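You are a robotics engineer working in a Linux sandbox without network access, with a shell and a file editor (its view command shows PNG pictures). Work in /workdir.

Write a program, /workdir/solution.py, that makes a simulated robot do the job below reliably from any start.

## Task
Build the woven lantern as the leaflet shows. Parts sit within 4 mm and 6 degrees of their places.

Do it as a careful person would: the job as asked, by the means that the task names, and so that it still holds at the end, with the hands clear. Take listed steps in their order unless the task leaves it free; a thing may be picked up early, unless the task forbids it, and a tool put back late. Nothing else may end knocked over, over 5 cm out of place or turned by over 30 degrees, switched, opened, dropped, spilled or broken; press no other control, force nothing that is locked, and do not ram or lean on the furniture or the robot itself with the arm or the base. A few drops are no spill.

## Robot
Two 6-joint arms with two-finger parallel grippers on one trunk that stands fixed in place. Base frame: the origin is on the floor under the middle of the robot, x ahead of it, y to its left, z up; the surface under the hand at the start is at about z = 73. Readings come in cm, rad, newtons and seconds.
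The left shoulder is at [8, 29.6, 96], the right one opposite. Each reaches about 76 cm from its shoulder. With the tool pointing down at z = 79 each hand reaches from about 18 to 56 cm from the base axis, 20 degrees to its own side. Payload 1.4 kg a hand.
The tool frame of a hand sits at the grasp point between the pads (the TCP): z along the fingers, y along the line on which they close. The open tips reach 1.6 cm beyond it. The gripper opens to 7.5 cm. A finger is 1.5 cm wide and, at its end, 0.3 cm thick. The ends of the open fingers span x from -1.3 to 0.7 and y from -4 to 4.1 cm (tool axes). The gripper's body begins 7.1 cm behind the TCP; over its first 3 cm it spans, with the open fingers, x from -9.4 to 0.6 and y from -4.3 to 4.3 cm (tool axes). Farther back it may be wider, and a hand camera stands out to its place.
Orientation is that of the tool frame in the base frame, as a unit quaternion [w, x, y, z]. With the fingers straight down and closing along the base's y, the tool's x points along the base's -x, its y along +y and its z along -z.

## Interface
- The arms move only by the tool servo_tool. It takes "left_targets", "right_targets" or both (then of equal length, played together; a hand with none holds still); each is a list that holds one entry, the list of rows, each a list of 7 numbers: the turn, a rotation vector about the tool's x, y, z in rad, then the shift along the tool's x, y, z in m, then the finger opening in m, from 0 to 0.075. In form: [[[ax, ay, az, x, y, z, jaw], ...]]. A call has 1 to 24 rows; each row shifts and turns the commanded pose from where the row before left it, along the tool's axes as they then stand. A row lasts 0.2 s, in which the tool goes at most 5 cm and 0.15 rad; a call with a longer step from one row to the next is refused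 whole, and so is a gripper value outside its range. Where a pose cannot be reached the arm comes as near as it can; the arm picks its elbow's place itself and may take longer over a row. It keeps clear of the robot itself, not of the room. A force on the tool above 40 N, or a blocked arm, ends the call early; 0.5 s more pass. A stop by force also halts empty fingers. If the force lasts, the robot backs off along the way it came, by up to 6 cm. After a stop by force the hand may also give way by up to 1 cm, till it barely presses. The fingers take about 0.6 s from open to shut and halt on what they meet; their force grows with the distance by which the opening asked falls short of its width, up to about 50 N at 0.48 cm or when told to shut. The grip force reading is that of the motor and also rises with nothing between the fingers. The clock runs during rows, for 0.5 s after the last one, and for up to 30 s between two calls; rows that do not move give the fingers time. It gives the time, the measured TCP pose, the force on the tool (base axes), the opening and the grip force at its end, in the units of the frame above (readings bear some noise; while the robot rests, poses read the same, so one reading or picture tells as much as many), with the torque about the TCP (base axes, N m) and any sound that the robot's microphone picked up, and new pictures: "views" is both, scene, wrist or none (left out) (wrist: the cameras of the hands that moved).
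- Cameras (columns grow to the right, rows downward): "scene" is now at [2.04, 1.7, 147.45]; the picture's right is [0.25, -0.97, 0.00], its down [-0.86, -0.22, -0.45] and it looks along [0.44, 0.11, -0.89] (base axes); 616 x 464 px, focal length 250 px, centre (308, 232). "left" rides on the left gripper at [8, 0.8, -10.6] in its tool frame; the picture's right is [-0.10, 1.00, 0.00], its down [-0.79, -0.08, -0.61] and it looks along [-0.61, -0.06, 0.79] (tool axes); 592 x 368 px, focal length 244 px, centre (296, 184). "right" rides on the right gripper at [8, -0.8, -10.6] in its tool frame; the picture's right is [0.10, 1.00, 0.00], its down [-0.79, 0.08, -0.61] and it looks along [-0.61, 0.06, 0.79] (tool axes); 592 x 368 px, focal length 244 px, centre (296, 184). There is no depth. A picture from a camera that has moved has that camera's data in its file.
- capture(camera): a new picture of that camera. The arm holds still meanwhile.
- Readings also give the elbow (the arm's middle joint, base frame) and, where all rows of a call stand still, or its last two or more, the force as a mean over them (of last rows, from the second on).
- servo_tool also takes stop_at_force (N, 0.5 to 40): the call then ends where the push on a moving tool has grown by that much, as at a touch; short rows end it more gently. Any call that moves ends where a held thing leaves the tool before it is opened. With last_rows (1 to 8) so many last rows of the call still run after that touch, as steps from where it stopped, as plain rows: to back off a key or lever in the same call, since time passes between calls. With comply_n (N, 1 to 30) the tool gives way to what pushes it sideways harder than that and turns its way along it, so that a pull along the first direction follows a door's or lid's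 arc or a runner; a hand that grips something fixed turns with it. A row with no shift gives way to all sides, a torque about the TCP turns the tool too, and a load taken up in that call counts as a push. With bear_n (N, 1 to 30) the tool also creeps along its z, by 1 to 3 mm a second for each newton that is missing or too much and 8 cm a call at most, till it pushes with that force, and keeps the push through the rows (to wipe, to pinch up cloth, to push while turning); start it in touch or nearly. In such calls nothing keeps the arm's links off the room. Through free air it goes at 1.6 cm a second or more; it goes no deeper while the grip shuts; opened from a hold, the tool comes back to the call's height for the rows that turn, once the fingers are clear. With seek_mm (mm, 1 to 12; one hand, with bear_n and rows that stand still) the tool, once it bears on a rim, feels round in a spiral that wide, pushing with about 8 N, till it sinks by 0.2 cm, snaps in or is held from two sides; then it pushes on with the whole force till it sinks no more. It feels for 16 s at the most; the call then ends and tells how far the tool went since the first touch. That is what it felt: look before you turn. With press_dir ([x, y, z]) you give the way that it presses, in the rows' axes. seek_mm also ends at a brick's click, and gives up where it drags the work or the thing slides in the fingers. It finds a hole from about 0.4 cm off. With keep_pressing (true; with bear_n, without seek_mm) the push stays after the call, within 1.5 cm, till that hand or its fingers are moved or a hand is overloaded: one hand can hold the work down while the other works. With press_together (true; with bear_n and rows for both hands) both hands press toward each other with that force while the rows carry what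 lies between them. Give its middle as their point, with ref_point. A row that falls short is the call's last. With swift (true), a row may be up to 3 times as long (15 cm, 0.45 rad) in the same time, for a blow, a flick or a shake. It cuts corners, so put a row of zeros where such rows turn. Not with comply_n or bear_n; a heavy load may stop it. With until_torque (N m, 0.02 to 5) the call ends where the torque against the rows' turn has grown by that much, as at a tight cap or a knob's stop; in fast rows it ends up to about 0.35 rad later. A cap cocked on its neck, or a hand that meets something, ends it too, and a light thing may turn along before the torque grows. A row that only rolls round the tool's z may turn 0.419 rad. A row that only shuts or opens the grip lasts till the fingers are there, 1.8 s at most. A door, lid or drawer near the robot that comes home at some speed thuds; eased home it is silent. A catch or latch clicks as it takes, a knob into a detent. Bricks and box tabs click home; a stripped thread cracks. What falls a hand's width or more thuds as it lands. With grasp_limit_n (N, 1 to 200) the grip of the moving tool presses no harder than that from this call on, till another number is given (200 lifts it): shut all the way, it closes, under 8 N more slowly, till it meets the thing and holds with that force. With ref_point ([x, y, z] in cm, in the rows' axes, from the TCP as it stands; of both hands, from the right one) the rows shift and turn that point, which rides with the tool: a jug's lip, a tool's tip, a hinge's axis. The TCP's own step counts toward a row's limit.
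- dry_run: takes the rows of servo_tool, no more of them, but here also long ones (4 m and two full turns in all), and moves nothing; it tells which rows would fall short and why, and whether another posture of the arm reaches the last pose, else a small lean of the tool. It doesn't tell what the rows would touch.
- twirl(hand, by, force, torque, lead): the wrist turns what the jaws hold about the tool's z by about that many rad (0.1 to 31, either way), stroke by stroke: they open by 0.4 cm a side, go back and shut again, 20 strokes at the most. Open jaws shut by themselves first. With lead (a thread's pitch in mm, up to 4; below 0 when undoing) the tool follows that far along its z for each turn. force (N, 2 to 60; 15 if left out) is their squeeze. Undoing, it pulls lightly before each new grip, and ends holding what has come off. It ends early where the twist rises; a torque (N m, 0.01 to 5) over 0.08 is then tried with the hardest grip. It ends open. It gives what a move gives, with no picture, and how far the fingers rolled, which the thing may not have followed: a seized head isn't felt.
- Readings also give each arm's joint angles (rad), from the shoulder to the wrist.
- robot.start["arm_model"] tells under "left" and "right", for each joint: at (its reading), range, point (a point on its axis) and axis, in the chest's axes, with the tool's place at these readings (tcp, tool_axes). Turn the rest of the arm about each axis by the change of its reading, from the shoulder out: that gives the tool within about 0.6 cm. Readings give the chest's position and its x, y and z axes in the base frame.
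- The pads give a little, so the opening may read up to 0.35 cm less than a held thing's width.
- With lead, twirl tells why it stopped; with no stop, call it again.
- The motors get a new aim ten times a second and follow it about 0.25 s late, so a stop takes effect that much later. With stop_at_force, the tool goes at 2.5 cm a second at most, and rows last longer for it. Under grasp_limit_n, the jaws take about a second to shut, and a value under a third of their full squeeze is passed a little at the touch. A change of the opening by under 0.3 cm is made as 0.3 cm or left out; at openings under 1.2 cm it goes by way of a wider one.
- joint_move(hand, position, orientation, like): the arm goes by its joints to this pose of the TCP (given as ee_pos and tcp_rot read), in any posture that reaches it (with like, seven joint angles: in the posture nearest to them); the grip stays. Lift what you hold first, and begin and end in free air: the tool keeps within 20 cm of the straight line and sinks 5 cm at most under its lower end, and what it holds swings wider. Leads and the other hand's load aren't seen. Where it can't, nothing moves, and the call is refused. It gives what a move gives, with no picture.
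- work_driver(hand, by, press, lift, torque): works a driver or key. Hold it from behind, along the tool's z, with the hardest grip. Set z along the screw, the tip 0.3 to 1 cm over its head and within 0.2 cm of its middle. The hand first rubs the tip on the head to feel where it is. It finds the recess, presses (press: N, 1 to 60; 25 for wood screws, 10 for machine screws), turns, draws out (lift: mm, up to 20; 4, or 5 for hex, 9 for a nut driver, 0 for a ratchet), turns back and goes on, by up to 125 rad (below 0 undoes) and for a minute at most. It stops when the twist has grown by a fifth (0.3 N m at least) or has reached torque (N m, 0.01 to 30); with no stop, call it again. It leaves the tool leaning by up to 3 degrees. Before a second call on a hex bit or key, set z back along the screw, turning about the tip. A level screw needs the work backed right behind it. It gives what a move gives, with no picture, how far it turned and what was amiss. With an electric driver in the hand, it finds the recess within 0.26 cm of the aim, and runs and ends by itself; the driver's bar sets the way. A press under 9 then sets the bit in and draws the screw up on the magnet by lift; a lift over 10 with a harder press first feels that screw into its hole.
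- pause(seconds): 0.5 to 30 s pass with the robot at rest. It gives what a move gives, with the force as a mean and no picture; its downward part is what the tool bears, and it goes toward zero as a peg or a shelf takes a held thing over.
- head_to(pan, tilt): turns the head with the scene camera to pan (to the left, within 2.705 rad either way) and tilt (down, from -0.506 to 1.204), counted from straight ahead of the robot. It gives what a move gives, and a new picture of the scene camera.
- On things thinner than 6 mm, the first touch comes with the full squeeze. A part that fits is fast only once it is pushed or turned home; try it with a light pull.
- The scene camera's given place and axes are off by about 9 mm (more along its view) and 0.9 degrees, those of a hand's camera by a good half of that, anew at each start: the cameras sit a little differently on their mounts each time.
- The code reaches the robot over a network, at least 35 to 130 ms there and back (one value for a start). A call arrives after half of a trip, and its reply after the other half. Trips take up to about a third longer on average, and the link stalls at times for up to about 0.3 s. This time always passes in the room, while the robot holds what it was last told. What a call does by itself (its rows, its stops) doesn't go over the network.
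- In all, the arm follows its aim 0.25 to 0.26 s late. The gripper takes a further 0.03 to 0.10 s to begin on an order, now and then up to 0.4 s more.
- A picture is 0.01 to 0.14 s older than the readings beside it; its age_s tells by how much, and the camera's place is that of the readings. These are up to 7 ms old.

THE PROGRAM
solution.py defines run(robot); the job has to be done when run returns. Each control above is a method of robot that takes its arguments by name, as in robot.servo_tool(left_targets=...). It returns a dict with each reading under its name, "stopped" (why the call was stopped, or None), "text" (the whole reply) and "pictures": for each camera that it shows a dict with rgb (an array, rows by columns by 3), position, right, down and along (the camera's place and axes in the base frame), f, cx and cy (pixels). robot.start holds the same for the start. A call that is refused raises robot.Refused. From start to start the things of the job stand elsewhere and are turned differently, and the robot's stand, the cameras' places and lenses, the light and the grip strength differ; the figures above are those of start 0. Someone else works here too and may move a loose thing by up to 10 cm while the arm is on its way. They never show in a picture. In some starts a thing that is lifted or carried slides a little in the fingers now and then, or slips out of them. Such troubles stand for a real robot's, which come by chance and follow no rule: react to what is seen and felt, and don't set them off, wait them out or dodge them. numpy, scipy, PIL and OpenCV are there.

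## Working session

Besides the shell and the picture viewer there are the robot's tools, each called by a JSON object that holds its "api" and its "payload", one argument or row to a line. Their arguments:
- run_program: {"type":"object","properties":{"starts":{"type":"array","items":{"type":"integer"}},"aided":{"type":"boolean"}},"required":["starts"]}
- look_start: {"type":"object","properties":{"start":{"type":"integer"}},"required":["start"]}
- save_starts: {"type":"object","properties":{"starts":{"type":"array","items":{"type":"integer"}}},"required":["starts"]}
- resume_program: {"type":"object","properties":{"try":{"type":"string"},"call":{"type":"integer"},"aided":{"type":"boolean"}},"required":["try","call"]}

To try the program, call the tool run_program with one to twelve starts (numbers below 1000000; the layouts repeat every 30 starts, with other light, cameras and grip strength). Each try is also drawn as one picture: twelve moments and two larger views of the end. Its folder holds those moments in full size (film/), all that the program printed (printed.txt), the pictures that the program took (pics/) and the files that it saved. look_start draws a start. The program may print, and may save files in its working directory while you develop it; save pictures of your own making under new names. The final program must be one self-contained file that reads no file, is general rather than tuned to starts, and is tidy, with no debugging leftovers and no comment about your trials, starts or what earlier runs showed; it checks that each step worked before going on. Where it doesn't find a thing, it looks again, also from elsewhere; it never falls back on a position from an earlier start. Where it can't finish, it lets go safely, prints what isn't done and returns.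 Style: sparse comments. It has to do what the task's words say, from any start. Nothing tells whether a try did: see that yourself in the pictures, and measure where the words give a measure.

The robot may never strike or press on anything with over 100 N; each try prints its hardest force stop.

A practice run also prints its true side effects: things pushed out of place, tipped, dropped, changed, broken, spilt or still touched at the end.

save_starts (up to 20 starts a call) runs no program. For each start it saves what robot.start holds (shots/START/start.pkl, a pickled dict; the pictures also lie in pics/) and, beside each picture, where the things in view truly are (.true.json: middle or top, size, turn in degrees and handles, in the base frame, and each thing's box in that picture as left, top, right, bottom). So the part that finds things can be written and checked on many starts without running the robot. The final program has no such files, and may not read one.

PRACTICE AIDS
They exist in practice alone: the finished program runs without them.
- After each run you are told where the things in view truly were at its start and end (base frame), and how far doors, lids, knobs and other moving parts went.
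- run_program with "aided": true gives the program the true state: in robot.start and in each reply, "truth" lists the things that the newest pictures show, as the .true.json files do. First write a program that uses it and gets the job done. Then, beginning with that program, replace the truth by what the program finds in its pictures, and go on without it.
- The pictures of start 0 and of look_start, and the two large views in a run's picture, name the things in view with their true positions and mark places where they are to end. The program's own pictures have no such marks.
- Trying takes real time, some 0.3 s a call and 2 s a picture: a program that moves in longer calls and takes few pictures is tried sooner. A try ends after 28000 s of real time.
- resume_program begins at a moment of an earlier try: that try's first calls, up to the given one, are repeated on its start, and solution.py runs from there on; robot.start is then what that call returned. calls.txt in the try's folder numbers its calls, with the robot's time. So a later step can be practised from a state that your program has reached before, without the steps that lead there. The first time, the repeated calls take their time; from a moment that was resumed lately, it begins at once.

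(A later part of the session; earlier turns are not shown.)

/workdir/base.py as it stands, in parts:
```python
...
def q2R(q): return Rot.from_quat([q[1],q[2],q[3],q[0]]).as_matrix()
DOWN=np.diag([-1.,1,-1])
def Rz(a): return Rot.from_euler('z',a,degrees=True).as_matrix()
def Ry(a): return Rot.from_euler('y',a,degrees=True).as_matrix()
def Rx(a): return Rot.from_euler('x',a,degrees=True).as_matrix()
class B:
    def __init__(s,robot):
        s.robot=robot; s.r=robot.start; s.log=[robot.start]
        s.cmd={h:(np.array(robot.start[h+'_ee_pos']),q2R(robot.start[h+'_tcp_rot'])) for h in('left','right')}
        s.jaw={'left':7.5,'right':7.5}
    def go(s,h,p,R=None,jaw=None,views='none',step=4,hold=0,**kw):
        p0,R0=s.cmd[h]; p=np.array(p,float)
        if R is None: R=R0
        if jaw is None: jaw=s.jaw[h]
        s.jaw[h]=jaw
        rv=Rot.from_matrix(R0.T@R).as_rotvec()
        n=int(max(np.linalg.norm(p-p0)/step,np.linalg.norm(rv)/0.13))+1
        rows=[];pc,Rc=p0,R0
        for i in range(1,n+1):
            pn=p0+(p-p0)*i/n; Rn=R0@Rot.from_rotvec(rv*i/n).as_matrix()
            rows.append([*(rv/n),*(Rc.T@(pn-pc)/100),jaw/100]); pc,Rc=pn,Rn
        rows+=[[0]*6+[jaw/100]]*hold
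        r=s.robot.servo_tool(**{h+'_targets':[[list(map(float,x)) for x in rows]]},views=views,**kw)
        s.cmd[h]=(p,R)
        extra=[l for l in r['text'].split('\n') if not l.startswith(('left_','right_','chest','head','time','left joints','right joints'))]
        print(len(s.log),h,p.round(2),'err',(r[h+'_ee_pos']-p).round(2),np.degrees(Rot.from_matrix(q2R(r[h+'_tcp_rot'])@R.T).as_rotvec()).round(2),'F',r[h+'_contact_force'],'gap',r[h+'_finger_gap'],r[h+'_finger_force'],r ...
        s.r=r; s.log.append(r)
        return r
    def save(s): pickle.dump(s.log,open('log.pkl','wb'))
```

```bash
cd /workdir; d=$(ls -d runs/* | tail -1); ls $d $d/pics; cat $d/printed.txt | cut -c1-220
```

```text
runs/005_start0:
calls.txt
film
film.png
log.pkl
pics
printed.txt
solution.py

runs/005_start0/pics:
000_left.json
000_left.png
000_right.json
000_right.png
000_scene.json
000_scene.png
002_left.json
002_left.png
003_left.json
003_left.png
004_left.json
004_left.png
006_left.json
006_left.png
007_left.json
007_left.png
008_left.json
008_left.png
009_left.json
009_left.png
011_left.json
011_left.png
013_left.json
013_left.png
016_left.json
016_left.png
017_left.json
017_left.png
1 right [ 27. -30. 100.] err [-0.03 -0.27 -0.08] [-0.34 -0.23 -0.11] F [0.6, 0.1, 0.2] gap 7.5 0.1 None []
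2 left [30. 28. 96.] err [ 0.01 -0.02  0.11] [ 0.12 -0.13  0.1 ] F [-1.4, 0.5, -1.1] gap 7.5 0.0 None []
3 left [30. 28. 86.] err [-0.1  -0.16  0.21] [ 0.34 -0.07 -0.04] F [-0.5, 1.1, 1.2] gap 7.5 0.0 None []
4 left [29. 28. 80.] err [-0.07  0.    0.2 ] [ 0.24 -0.18  0.08] F [0.6, -0.1, 0.2] gap 7.5 0.0 None []
5 left [33.  28.  79.5] err [ 0.07 -0.06 -0.03] [-0.23  0.23  0.23] F [1.2, 0.3, -0.2] gap 7.5 0.0 None []
6 left [22. 28. 84.] err [ 2.22  0.07 -0.95] [-0.08  1.85 -0.35] F [0.1, -0.1, -0.7] gap 7.5 0.1 None ["left hand out of reach, approached as far as the arm can: row 3 (row 3: the arm would meet the robot's body; short b
7 left [28. 45. 90.] err [ 2.32 -0.03 -1.09] [-0.16  1.77 -0.23] F [-0.8, -1.5, -0.3] gap 7.5 0.1 None []
8 left [28. 52. 81.] err [ 2.04 -0.02 -0.97] [-0.16  1.77  0.39] F [-1.3, -0.2, 0.4] gap 7.5 0.0 None []
9 left [41. 50. 81.] err [ 2.07 -0.06 -1.39] [-0.03  1.89 -0.34] F [-2.0, -1.0, -0.4] gap 7.5 0.0 None []
10 left [31. 14. 86.] err [ 2.14  0.1  -1.34] [-0.18  1.53  0.48] F [-1.6, 0.7, -0.4] gap 7.5 0.0 None []
11 left [31.  5. 80.] err [0.71 4.41 0.91] [12.91  1.54  7.36] F [-6.6, 17.0, 26.5] gap 7.5 0.7 None []
12 left [31.  5. 96.] err [  0.21   4.95 -14.04] [13.65  4.21  7.77] F [1.4, 3.6, -4.9] gap 7.53 0.6 stopped in row 3 (left hand): the force on the tool passed its limit at 42 N (the readings are from after the stop); th
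13 left [40.5  8.3 94.5] err [-10.19   3.64 -10.  ] [13.02 20.28  1.63] F [-5.8, -6.4, 3.2] gap 7.53 1.1 stopped in row 3 (left hand): the force on the tool passed its limit at 56 N (the readings are from after the stop)
14 left [30. 20. 96.] err [  0.09  -8.36 -12.9 ] [  1.4   14.53 -30.35] F [-2.4, -6.9, -5.5] gap 7.53 1.5 stopped in row 3 (left hand): the force on the tool passed its limit at 56 N (the readings are from after the stop
small steps
15 left [30.1 20.  96. ] err [  0.18  -8.22 -12.93] [  1.98  14.54 -30.71] F [-1.1, -8.7, -4.2] gap 7.48 50.3 None ['stops so far: 3, the hardest at 56 N']
16 left [30.2 20.  96. ] err [  0.21  -8.16 -12.92] [  2.21  14.54 -30.71] F [-1.1, -7.4, -3.5] gap 7.45 50.0 None ['stops so far: 3, the hardest at 56 N']
17 left [30.3 20.  96. ] err [  0.23  -8.14 -12.9 ] [  2.44  14.54 -30.71] F [-2.0, -7.1, -2.1] gap 7.45 50.3 None ['stops so far: 3, the hardest at 56 N']
18 left [30.4 20.  96. ] err [  0.2   -8.1  -12.91] [  2.67  14.42 -30.82] F [-0.6, -7.5, -2.1] gap 7.42 49.9 None ['stops so far: 3, the hardest at 56 N']
19 left [30.5 20.  96. ] err [  0.19  -8.14 -12.89] [  2.91  14.43 -30.6 ] F [-1.0, -6.4, -1.2] gap 7.39 50.2 None ['stops so far: 3, the hardest at 56 N']
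20 left [30.6 20.  96. ] err [  0.14  -8.15 -12.87] [  3.14  14.3  -30.57] F [-2.2, -5.6, -4.5] gap 7.39 49.4 None ['stops so far: 3, the hardest at 56 N']
21 left [30.5 20.  96. ] err [  0.33  -8.07 -12.84] [  3.25  14.3  -30.46] F [-1.7, -6.5, 0.5] gap 7.36 50.0 None ['stops so far: 3, the hardest at 56 N']
22 left [30.4 20.  96. ] err [  0.45  -8.02 -12.87] [  3.26  14.07 -30.46] F [0.1, -8.4, 2.4] gap 7.34 49.8 None ['stops so far: 3, the hardest at 56 N']
23 left [30.3 20.  96. ] err [  0.58  -8.   -12.93] [  3.26  13.84 -30.47] F [0.1, -8.6, 0.4] gap 7.34 50.0 None ['stops so far: 3, the hardest at 56 N']
24 left [30.2 20.  96. ] err [  0.7   -7.98 -12.95] [  3.25  13.48 -30.55] F [0.8, -9.0, 1.2] gap 7.34 50.2 None ['stops so far: 3, the hardest at 56 N']
25 left [30.1 20.  96. ] err [  0.8   -7.98 -12.97] [  3.25  13.25 -30.45] F [0.2, -8.5, 1.2] gap 7.31 49.7 None ['stops so far: 3, the hardest at 56 N']
26 left [30. 20. 96.] err [  0.9   -7.98 -12.99] [  3.25  12.9  -30.57] F [2.3, -7.5, -1.3] gap 7.31 50.1 None ['stops so far: 3, the hardest at 56 N']
27 left [30.  20.1 96. ] err [  0.95  -8.04 -12.97] [  3.14  12.9  -30.46] F [0.8, -8.1, -0.7] gap 7.31 49.9 None ['stops so far: 3, the hardest at 56 N']
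28 left [30.  20.2 96. ] err [  0.99  -8.11 -12.99] [  3.14  12.9  -30.46] F [0.1, -8.8, 1.8] gap 7.31 49.7 None ['stops so far: 3, the hardest at 56 N']
29 left [30.  20.3 96. ] err [  1.06  -8.15 -13.  ] [  3.02  12.79 -30.57] F [0.8, -9.4, 0.1] gap 7.31 49.6 None ['stops so far: 3, the hardest at 56 N']
30 left [30.  20.4 96. ] err [  1.11  -8.22 -12.99] [  3.02  12.67 -30.57] F [1.1, -8.9, 0.8] gap 7.28 50.3 None ['stops so far: 3, the hardest at 56 N']
31 left [30.  20.5 96. ] err [  1.16  -8.26 -12.98] [  3.02  12.67 -30.57] F [-1.2, -9.1, 1.3] gap 7.25 49.8 None ['stops so far: 3, the hardest at 56 N']
32 left [30.  20.6 96. ] err [  1.2   -8.29 -12.97] [  2.91  12.67 -30.68] F [0.2, -9.4, 3.5] gap 7.25 50.5 None ['stops so far: 3, the hardest at 56 N']
33 left [30.  20.5 96. ] err [  1.19  -8.21 -12.96] [  2.91  12.67 -30.79] F [0.9, -8.6, 2.3] gap 7.25 50.4 None ['stops so far: 3, the hardest at 56 N']
34 left [30.  20.4 96. ] err [  1.19  -8.14 -12.94] [  2.79  12.67 -30.79] F [-1.6, -6.4, 0.7] gap 7.25 50.3 None ['stops so far: 3, the hardest at 56 N']
35 left [30.  20.3 96. ] err [  1.17  -8.09 -12.93] [  2.79  12.56 -30.58] F [1.1, -6.7, 3.0] gap 7.25 49.9 None ['stops so far: 3, the hardest at 56 N']
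36 left [30.  20.2 96. ] err [  1.18  -8.05 -12.91] [  3.02  12.55 -30.32] F [-0.2, -5.3, 0.5] gap 7.25 50.2 None ['stops so far: 3, the hardest at 56 N']
37 left [30.  20.1 96. ] err [  1.13  -8.01 -12.93] [  3.14  12.43 -29.96] F [0.6, -4.6, 1.6] gap 7.22 49.7 None ['stops so far: 3, the hardest at 56 N']
38 left [30. 20. 96.] err [  1.11  -7.96 -12.93] [  3.37  12.3  -29.71] F [0.3, -3.5, 0.4] gap 7.22 50.3 None ['stops so far: 3, the hardest at 56 N']
39 left [30.  20.  95.9] err [  1.13  -7.93 -12.85] [  3.6   12.31 -29.49] F [2.2, -5.7, 2.7] gap 7.2 50.3 None ['stops so far: 3, the hardest at 56 N']
40 left [30.  20.  95.8] err [  1.18  -7.9  -12.8 ] [  3.72  12.19 -29.49] F [1.0, -3.2, 3.3] gap 7.2 50.3 None ['stops so far: 3, the hardest at 56 N']
41 left [30.  20.  95.7] err [  1.2   -7.85 -12.73] [  4.06  12.07 -29.49] F [2.9, -3.7, 5.9] gap 7.17 49.5 None ['stops so far: 3, the hardest at 56 N']
42 left [30.  20.  95.6] err [  1.26  -7.78 -12.64] [  4.3   11.96 -29.49] F [1.1, -5.0, 6.7] gap 7.17 49.9 None ['stops so far: 3, the hardest at 56 N']
43 left [30.  20.  95.5] err [  1.29  -7.69 -12.6 ] [  4.53  11.73 -29.49] F [1.4, -4.9, 8.3] gap 7.14 49.6 None ['stops so far: 3, the hardest at 56 N']
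44 left [30.  20.  95.4] err [  1.33  -7.65 -12.55] [  4.64  11.61 -29.49] F [1.9, -5.4, 10.0] gap 7.14 50.0 None ['stops so far: 3, the hardest at 56 N']
45 left [30.  20.  95.5] err [  1.38  -7.64 -12.64] [  4.76  11.5  -29.5 ] F [2.0, -4.1, 9.1] gap 7.11 50.6 None ['stops so far: 3, the hardest at 56 N']
46 left [30.  20.  95.6] err [  1.4   -7.63 -12.72] [  4.88  11.5  -29.49] F [3.0, -4.5, 8.9] gap 7.11 49.9 None ['stops so far: 3, the hardest at 56 N']
47 left [30.  20.  95.7] err [  1.42  -7.63 -12.8 ] [  4.87  11.37 -29.36] F [1.9, -4.3, 6.9] gap 7.11 49.7 None ['stops so far: 3, the hardest at 56 N']
48 left [30.  20.  95.8] err [  1.42  -7.66 -12.84] [  4.88  11.5  -29.38] F [0.0, -2.2, 2.0] gap 7.11 50.1 None ['stops so far: 3, the hardest at 56 N']
49 left [30.  20.  95.9] err [  1.43  -7.66 -12.92] [  4.88  11.61 -29.38] F [0.1, -2.7, 3.2] gap 7.11 49.7 None ['stops so far: 3, the hardest at 56 N']
50 left [30. 20. 96.] err [  1.47  -7.61 -12.96] [  4.87  11.49 -29.13] F [0.6, -3.0, 2.3] gap 7.08 50.4 None ['stops so far: 3, the hardest at 56 N']
51 left [30. 20. 96.] err [  1.48  -7.59 -12.94] [  4.87  11.49 -29.13] F [1.2, -2.2, 2.5] gap 7.08 50.2 None ['stops so far: 3, the hardest at 56 N']
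52 left [30. 20. 96.] err [  1.49  -7.58 -12.93] [  4.87  11.49 -29.13] F [2.0, -2.0, 4.5] gap 7.08 50.1 None ['stops so far: 3, the hardest at 56 N']
72.32516980171204
```

```bash
cd /workdir; cat > mont.py <<'E'
import sys
from PIL import Image, ImageDraw
# mont.py out scale cols files...
out,sc,cols=sys.argv[1],float(sys.argv[2]),int(sys.argv[3]); fs=sys.argv[4:]
ims=[Image.open(f).convert('RGB') for f in fs]
w=int(max(i.width for i in ims)*sc);h=int(max(i.height for i in ims)*sc)
W=Image.new('RGB',(w*cols,h*((len(ims)+cols-1)//cols)))
for k,(f,i) in enumerate(zip(fs,ims)):
    j=i.resize((int(i.width*sc),int(i.height*sc)),Image.LANCZOS); ImageDraw.Draw(j).text((3,3),f.split('/')[-1],fill=(255,255,0))
    W.paste(j,((k%cols)*w,(k//cols)*h))
W.save(out)
E
d=runs/005_start0/pics; python3 mont.py pics/a.png 1.5 2 $d/002_left.png $d/003_left.png $d/004_left.png $d/006_left.png;  python3 mont.py pics/b.png 1.5 2 $d/007_left.png $d/009_left.png $d/011_left.png $d/013_left.png
```

```text
(no output)
```

View /workdir/pics/a.png

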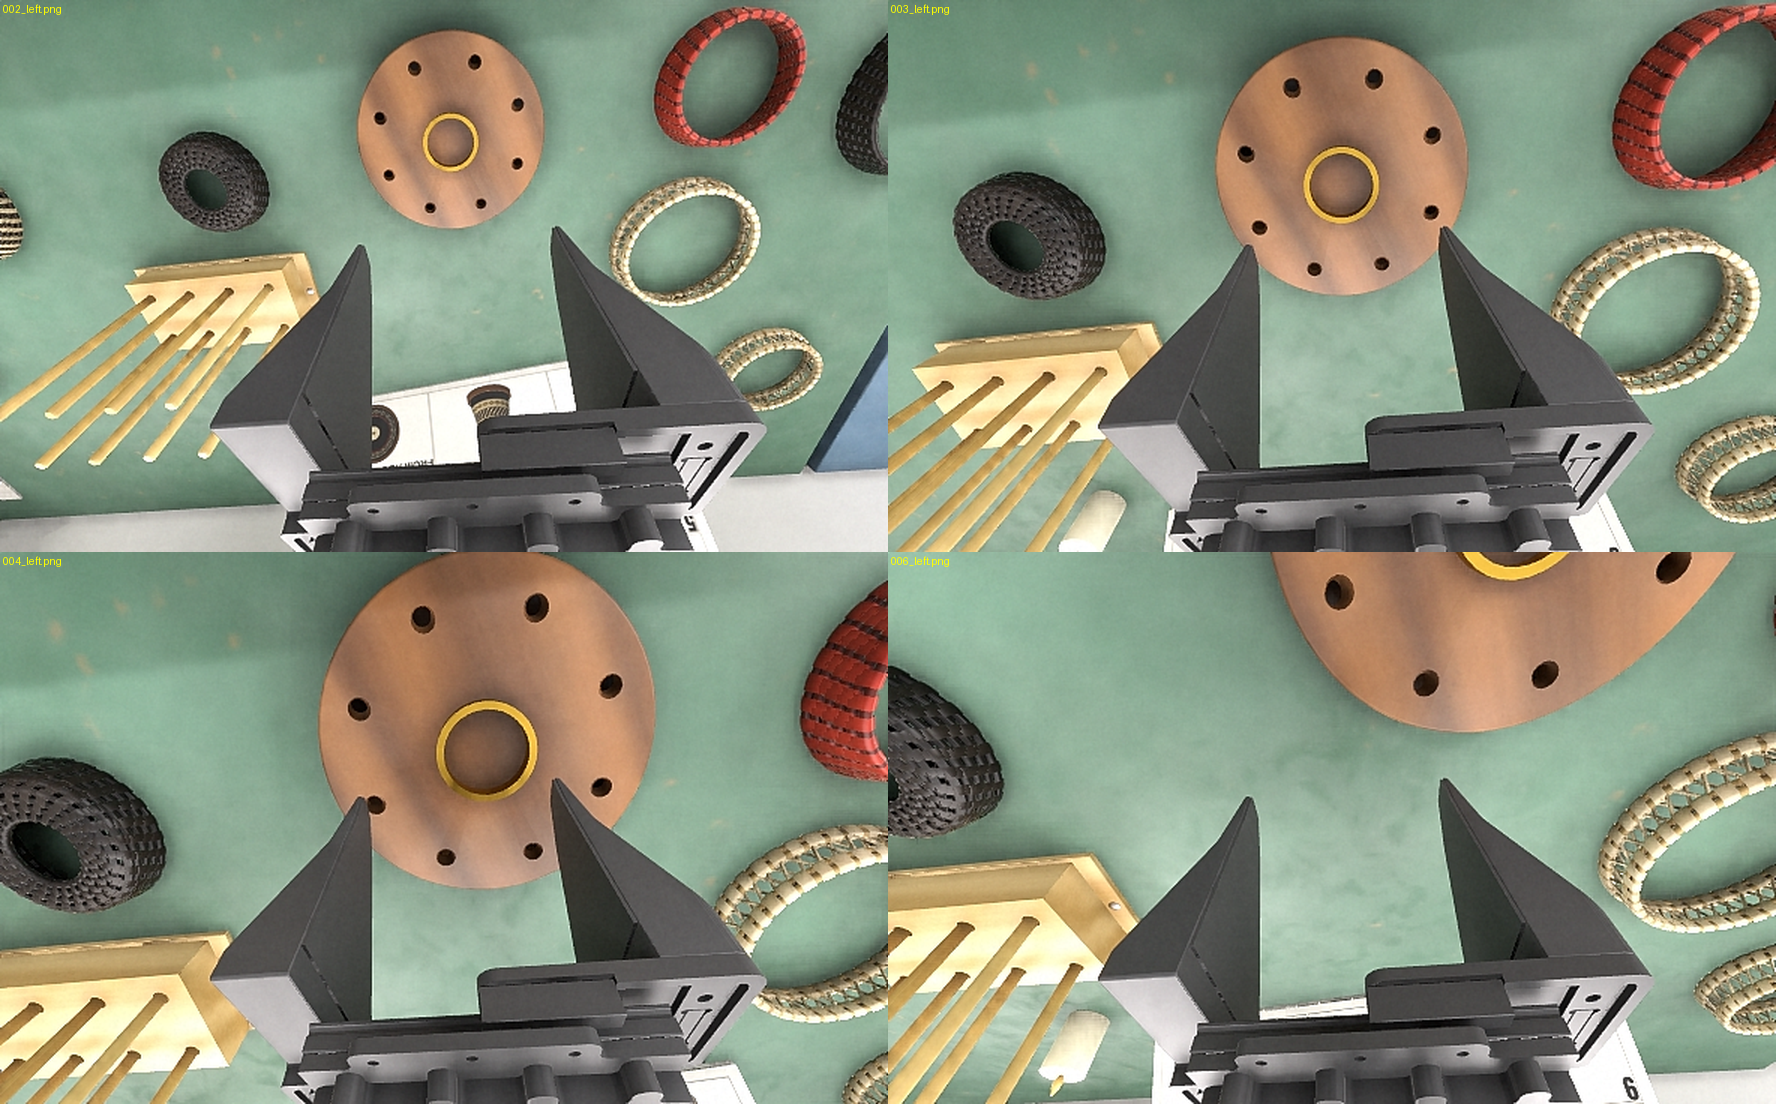

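View /workdir/pics/b.png

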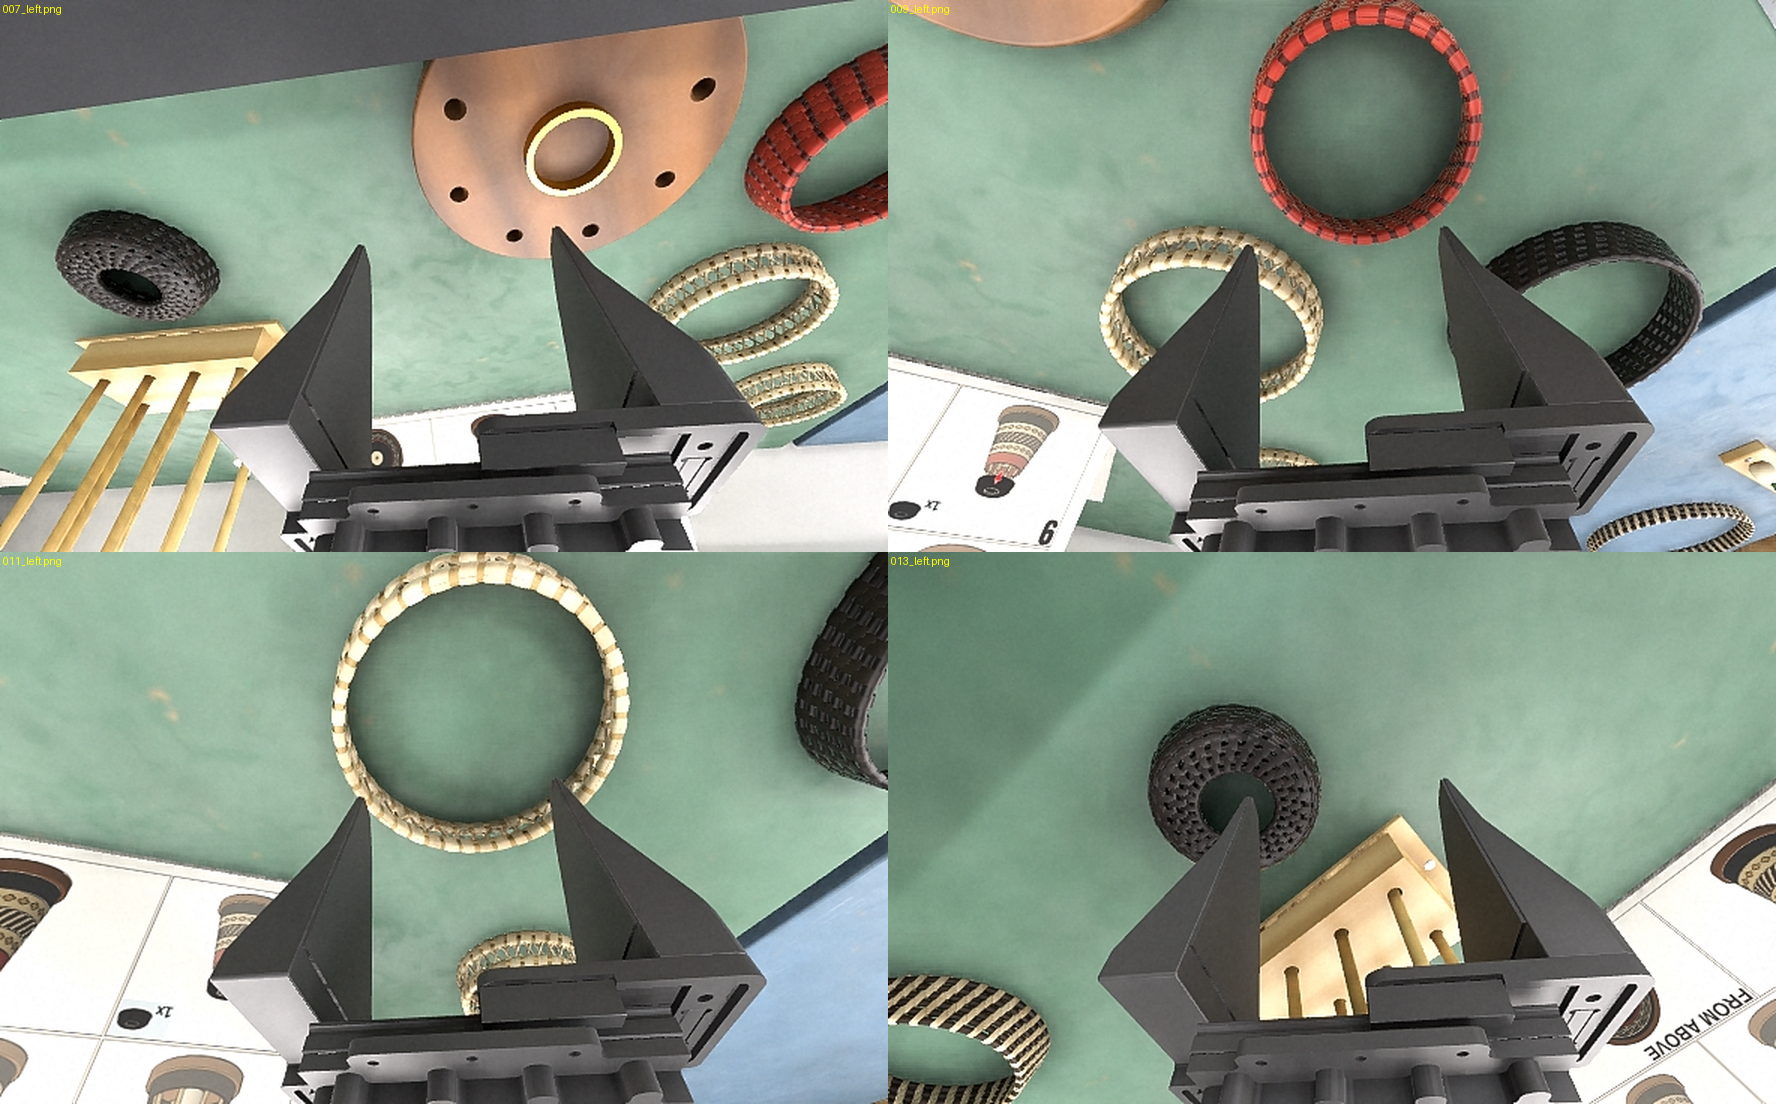

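```bash
cd /workdir; cat > m1.py <<'E'
import pickle,numpy as np,cv2
from scipy import ndimage as ni
from scipy.optimize import least_squares
from scipy.spatial.transform import Rotation as Rot
L=pickle.load(open('runs/005_start0/log.pkl','rb'))
print([t for t in L[2]['truth'] if 'foot' in t['name']] if isinstance(L[2]['truth'],list) else L[2]['truth'].keys())
def proj(P,R,c,p): 
    q=(P-c)@R; return np.stack([p['cx']+p['f']*q[...,0]/q[...,2],p['cy']+p['f']*q[...,1]/q[...,2]],-1)
for k in [2,3,4]:
    p=L[k]['pictures']['left']; im=p['rgb'].astype(float)
    R=np.stack([p['right'],p['down'],p['along']],1);c=p['position']
    r=im[...,0]; bg=ni.median_filter(r,31)
    lab,n=ni.label((r<0.5*bg)&(ni.median_filter(im[...,0]-im[...,1],31)>25))
    pts=[]
    for i in range(1,n+1):
        m=lab==i
        if 25<m.sum()<300:
            y,x=np.nonzero(m); pts.append((x.mean(),y.mean(),m.sum()))
    pts=np.array(pts); 
    a=np.radians(21+45*np.arange(8)); 
    H=np.c_[28.8+6.2*np.cos(a),28+6.2*np.sin(a),np.full(8,75.)]
    u=proj(H,R,c,p)
    off=np.median([pts[np.argmin(np.linalg.norm(pts[:,:2]-x,axis=1)),:2]-x for x in u],axis=0)
    idx=[np.argmin(np.linalg.norm(pts[:,:2]-x-off,axis=1)) for x in u]; ok=np.linalg.norm(pts[idx,:2]-u-off,axis=1)<15
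    ob=pts[idx,:2]
    f=lambda v:(proj(H,Rot.from_rotvec(v[:3]).as_matrix()@R,c+v[3:],p)-ob)[ok].ravel()
    s=least_squares(f,np.zeros(6)); print(k,off,ok.sum(),np.degrees(s.x[:3]).round(2),s.x[3:].round(2),s.fun.round(2))
    R2=Rot.from_rotvec(s.x[:3]).as_matrix()@R;c2=c+s.x[3:]
    g=np.arange(-450,450)/50; X,Y=np.meshgrid(g,g)
    U=proj(np.stack([28.8+X,28+Y,75+0*X],-1),R2,c2,p).astype(np.float32)
    o=cv2.remap(p['rgb'],U[...,0],U[...,1],cv2.INTER_CUBIC)
    for rr in [2,2.4,8]: cv2.circle(o,(450,450),int(rr*50),(0,0,255),1)
    for h in H: cv2.circle(o,(int(450+50*(h[0]-28.8)),int(450+50*(h[1]-28))),25,(0,255,255),1)
    cv2.imwrite(f'pics/r{k}.png',o[...,::-1]); print((c2-[28.8,28,75]).round(2))
E
python3 m1.py; python3 mont.py pics/a.png 1 2 pics/r3.png pics/r4.png
```

```text
[{'name': 'drilled lantern foot', 'centre': [28.8, 28.0, 74.5], 'size': [16.0, 16.0, 3.1], 'yaw': 21.0, 'tilt': 0, 'foot_top_z': [73.0, 76.1]}]
2 [ 1.8565306  -3.81661803] 8 [ 0.23 -1.83 -1.37] [-0.67 -0.28  0.14] [ 0.   -0.04  0.04  0.08 -0.21  0.18  0.   -0.13  0.05 -0.17 -0.12  0.04
  0.24  0.01  0.02  0.05]
[-5.5   0.4  33.08]
3 [ 2.69153606 -3.82303933] 8 [-0.02 -1.75 -1.38] [-0.47 -0.17  0.13] [ 0.09 -0.14 -0.09  0.26 -0.18  0.23 -0.11 -0.18  0.02 -0.18 -0.04 -0.1
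  0.12  0.03  0.26  0.11]
[-4.36  0.37 23.7 ]
4 [ 23.70524851 -19.83206846] 8 [ 0.74 -1.51 -0.92] [ 0.88 -2.1   0.05] [-0.18  0.18 -0.26  0.24 -0.18  0.35 -0.14 -0.24 -0.29 -0.46 -0.43 -0.62
  2.01  0.5  -0.39  0.25]
[-3.98 -1.43 17.57]
```

View /workdir/pics/a.png

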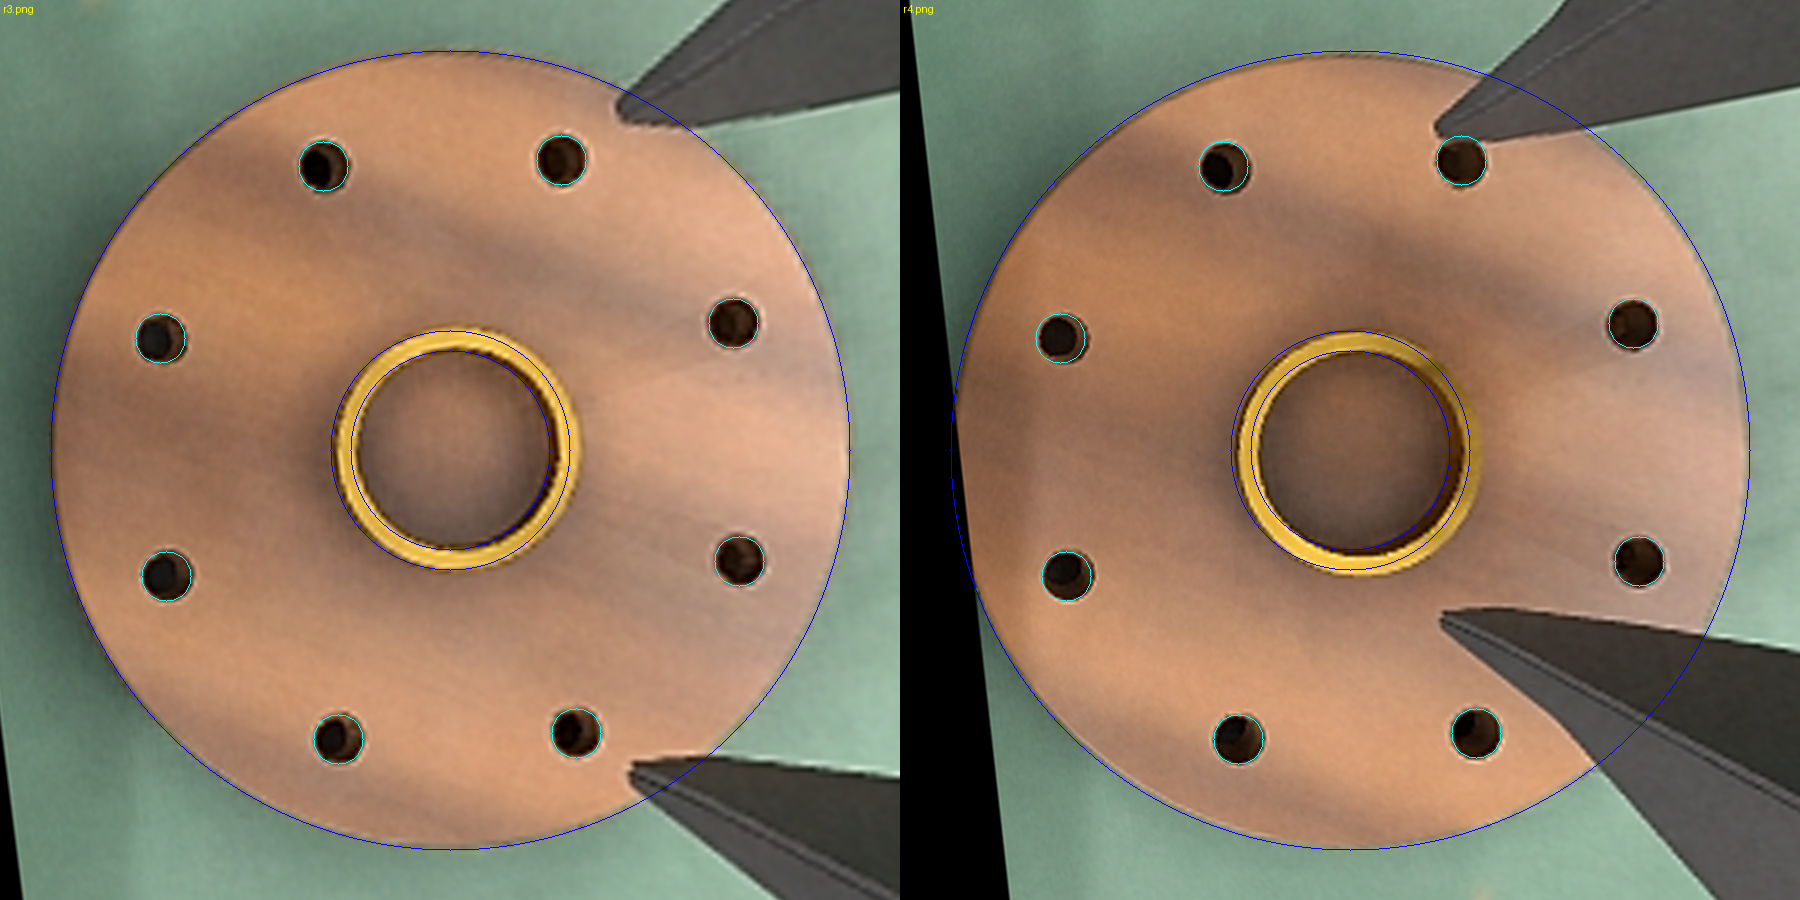

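```bash
cd /workdir
sed -i 's/        print(len(s.log),h/        print(file=s.f,*[len(s.log),h/; s/r\[.stopped.\],extra)/r["stopped"],extra]); s.f.flush()/; s/s.robot=robot; /s.robot=robot; s.f=open("out.txt","w"); /' base.py
python3 - <<'E'
s=open('base.py').read()
s=s.replace("        s.cmd[h]=(p,R)\n","        s.cmd[h]=(p,R)\n        if r['stopped'] or 'out of reach' in r['text']: s.cmd[h]=(np.array(r[h+'_ee_pos']),q2R(r[h+'_tcp_rot']))\n        r['cmd']=(h,p,R)\n")
open('base.py','w').write(s)
E
cat base.py > solution.py; cat >> solution.py <<'E'
import time
def run(robot):
    b=B(robot); t=time.time()
    F=np.array([t['centre'] for t in robot.start['truth'] if 'foot' in t['name']][0])
    b.go('right',[27,-35,100],DOWN)
    b.go('left',[30,25,100],DOWN)
    rng=np.random.default_rng(1)
    def view(h,yaw,tilt,roll,d,off=20):
        R=Rz(yaw)@Ry(-tilt)@Rx(roll)@DOWN
        ray=R@np.array([-np.sin(np.radians(off)),0,np.cos(np.radians(off))])
        cam=F-ray*d
        return cam-R@np.array([8,0,-10.6]),R
    for yaw,tilt,roll,d in [(0,0,0,33),(-20,20,0,36),(20,20,0,34),(-50,5,0,33),(50,5,0,33),(-90,0,0,33),(0,0,15,33),(0,0,-15,34),(-20,30,0,40),(30,10,20,33),(0,10,0,25),(40,15,0,24),(80,0,0,32)]:
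        p,R=view('left',yaw,tilt,roll,d)
        b.go('left',p,R,views='wrist')
    p,R=view('left',-10,10,0,31)
    for d in [[0,2,0],[0,-2,0],[2,0,0],[-2,0,0],[0,0,2],[0,0,-2]]:
        b.go('left',p+d,R); b.go('left',p,R,views='wrist')
    for dR in [Rz(8),Rz(-8),Rx(8),Rx(-8),Ry(8),Ry(-8)]:
        b.go('left',p,dR@R); b.go('left',p,R,views='wrist')
    for d in [[0.1,0,0]]*6+[[-0.1,0,0]]*8+[[0,0.1,0]]*6+[[0,-0.1,0]]*8+[[0,0,-0.1]]*6+[[0,0,0.1]]*8+[[0,0,0]]*2:
        b.go('left',b.cmd['left'][0]+d)
    # gripper portraits
    b.go('left',[32,14,100],Rz(0)@Ry(-10)@DOWN,jaw=0.8)
    b.go('right',[28,-8,103],Rz(90)@Ry(-35)@DOWN,views='both')
    b.go('right',[34,-10,108],Rz(90)@Ry(-55)@DOWN,views='wrist')
    b.go('left',[32,14,102],Rz(-80)@Ry(-10)@DOWN,jaw=0.8)
    b.go('right',[34,-12,108],Rz(90)@Ry(-55)@DOWN,views='wrist')
    b.go('left',[32,14,102],Rz(40)@Ry(-10)@DOWN,jaw=0.8)
    b.go('right',[34,-12,108],Rz(90)@Ry(-55)@DOWN,views='wrist')
    b.save(); print(time.time()-t)
E
```

```text
(no output)
```

{"api": "run_program", "payload": {
  "starts": [5,7],
  "aided": true
}}

```text
start 5: the program ran to its end; ended at 106 s after 90 calls; force stops 0; side effects: none; picture: runs/006_start5/film.png
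truly, at the start (base frame, cm): drilled lantern foot middle [44.7, 18.8, 74.5], turned 51.0 degrees; battery candle middle [20.3, 8.4, 76.3], turned 43.0 degrees; cane rib middle [40.5, 3.3, 82.5], turned 90.0 degrees; cane rib middle [40.5, -0.9, 82.5], turned 90.0 degrees; cane rib middle [40.5, -5.1, 82.5], turned 90.0 degrees; cane rib middle [40.5, -9.3, 82.5], turned 90.0 degrees; cane rib middle [45.5, 3.3, 82.5], turned 90.0 degrees; cane rib middle [45.5, -0.9, 82.5], turned 90.0 degrees; cane rib middle [45.5, -5.1, 82.5], turned 90.0 degrees; cane rib middle [45.5, -9.3, 82.5], turned 90.0 degrees; black lantern band middle [27.2, 52.1, 74.5], turned 11.0 degrees; wide openwork band middle [46.7, 41.4, 74.5], turned 156.0 degrees; striped lantern band middle [31.4, -18.1, 74.5], turned 89.0 degrees; narrow openwork band middle [44.4, 61.2, 74.5], turned -83.0 degrees; red lantern band middle [23.7, 35.2, 74.5], turned -170.0 degrees; black lantern crown middle [26.7, -4.0, 74.3], turned 88.0 degrees
truly, at the end (base frame, cm): drilled lantern foot middle [44.7, 18.8, 74.5], turned 51.0 degrees; battery candle middle [20.3, 8.4, 76.3], turned 43.0 degrees; cane rib middle [40.5, 3.3, 82.5], turned 90.0 degrees; cane rib middle [40.5, -0.9, 82.5], turned 90.0 degrees; cane rib middle [40.5, -5.1, 82.5], turned 90.0 degrees; cane rib middle [40.5, -9.3, 82.5], turned 90.0 degrees; cane rib middle [45.5, 3.3, 82.5], turned 90.0 degrees; cane rib middle [45.5, -0.9, 82.5], turned 90.0 degrees; cane rib middle [45.5, -5.1, 82.5], turned 90.0 degrees; cane rib middle [45.5, -9.3, 82.5], turned 90.0 degrees; black lantern band middle [27.2, 52.1, 74.5], turned 11.0 degrees; wide openwork band middle [46.7, 41.4, 74.5], turned 156.0 degrees; striped lantern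 band middle [31.4, -18.1, 74.5], turned 89.0 degrees; narrow openwork band middle [44.4, 61.2, 74.5], turned -83.0 degrees; red lantern band middle [23.7, 35.2, 74.5], turned -170.0 degrees; black lantern crown middle [26.7, -4.0, 74.3], turned 88.0 degrees
113.50311613082886

start 7: the program ran to its end; ended at 104 s after 90 calls; force stops 0; side effects: none; picture: runs/006_start7/film.png
truly, at the start (base frame, cm): drilled lantern foot middle [41.4, 17.3, 74.5], turned -72.0 degrees; battery candle middle [23.6, 17.6, 76.3], turned 93.0 degrees; cane rib middle [40.5, 3.3, 82.5], turned 90.0 degrees; cane rib middle [40.5, -0.9, 82.5], turned 90.0 degrees; cane rib middle [40.5, -5.1, 82.5], turned 90.0 degrees; cane rib middle [40.5, -9.3, 82.5], turned 90.0 degrees; cane rib middle [45.5, 3.3, 82.5], turned 90.0 degrees; cane rib middle [45.5, -0.9, 82.5], turned 90.0 degrees; cane rib middle [45.5, -5.1, 82.5], turned 90.0 degrees; cane rib middle [45.5, -9.3, 82.5], turned 90.0 degrees; black lantern band middle [29.3, 61.1, 74.5], turned 167.0 degrees; wide openwork band middle [43.5, 37.6, 74.5], turned -92.0 degrees; striped lantern band middle [39.7, -21.2, 74.5], turned -159.0 degrees; narrow openwork band middle [64.8, 47.3, 74.5], turned -137.0 degrees; red lantern band middle [26.2, 42.6, 74.5], turned -4.0 degrees; black lantern crown middle [24.0, 27.2, 74.3], turned 9.0 degrees
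truly, at the end (base frame, cm): drilled lantern foot middle [41.4, 17.3, 74.5], turned -72.0 degrees; battery candle middle [23.6, 17.6, 76.3], turned 93.0 degrees; cane rib middle [40.5, 3.3, 82.5], turned 90.0 degrees; cane rib middle [40.5, -0.9, 82.5], turned 90.0 degrees; cane rib middle [40.5, -5.1, 82.5], turned 90.0 degrees; cane rib middle [40.5, -9.3, 82.5], turned 90.0 degrees; cane rib middle [45.5, 3.3, 82.5], turned 90.0 degrees; cane rib middle [45.5, -0.9, 82.5], turned 90.0 degrees; cane rib middle [45.5, -5.1, 82.5], turned 90.0 degrees; cane rib middle [45.5, -9.3, 82.5], turned 90.0 degrees; black lantern band middle [29.3, 61.1, 74.5], turned 167.0 degrees; wide openwork band middle [43.5, 37.6, 74.5], turned -92.0 degrees; striped lantern band middle [39.7, -21.2, 74.5], turned -159.0 degrees; narrow openwork band middle [64.8, 47.3, 74.5], turned -137.0 degrees; red lantern band middle [26.2, 42.6, 74.5], turned -4.0 degrees; black lantern crown middle [24.0, 27.2, 74.3], turned 9.0 degrees
115.95369863510132
```

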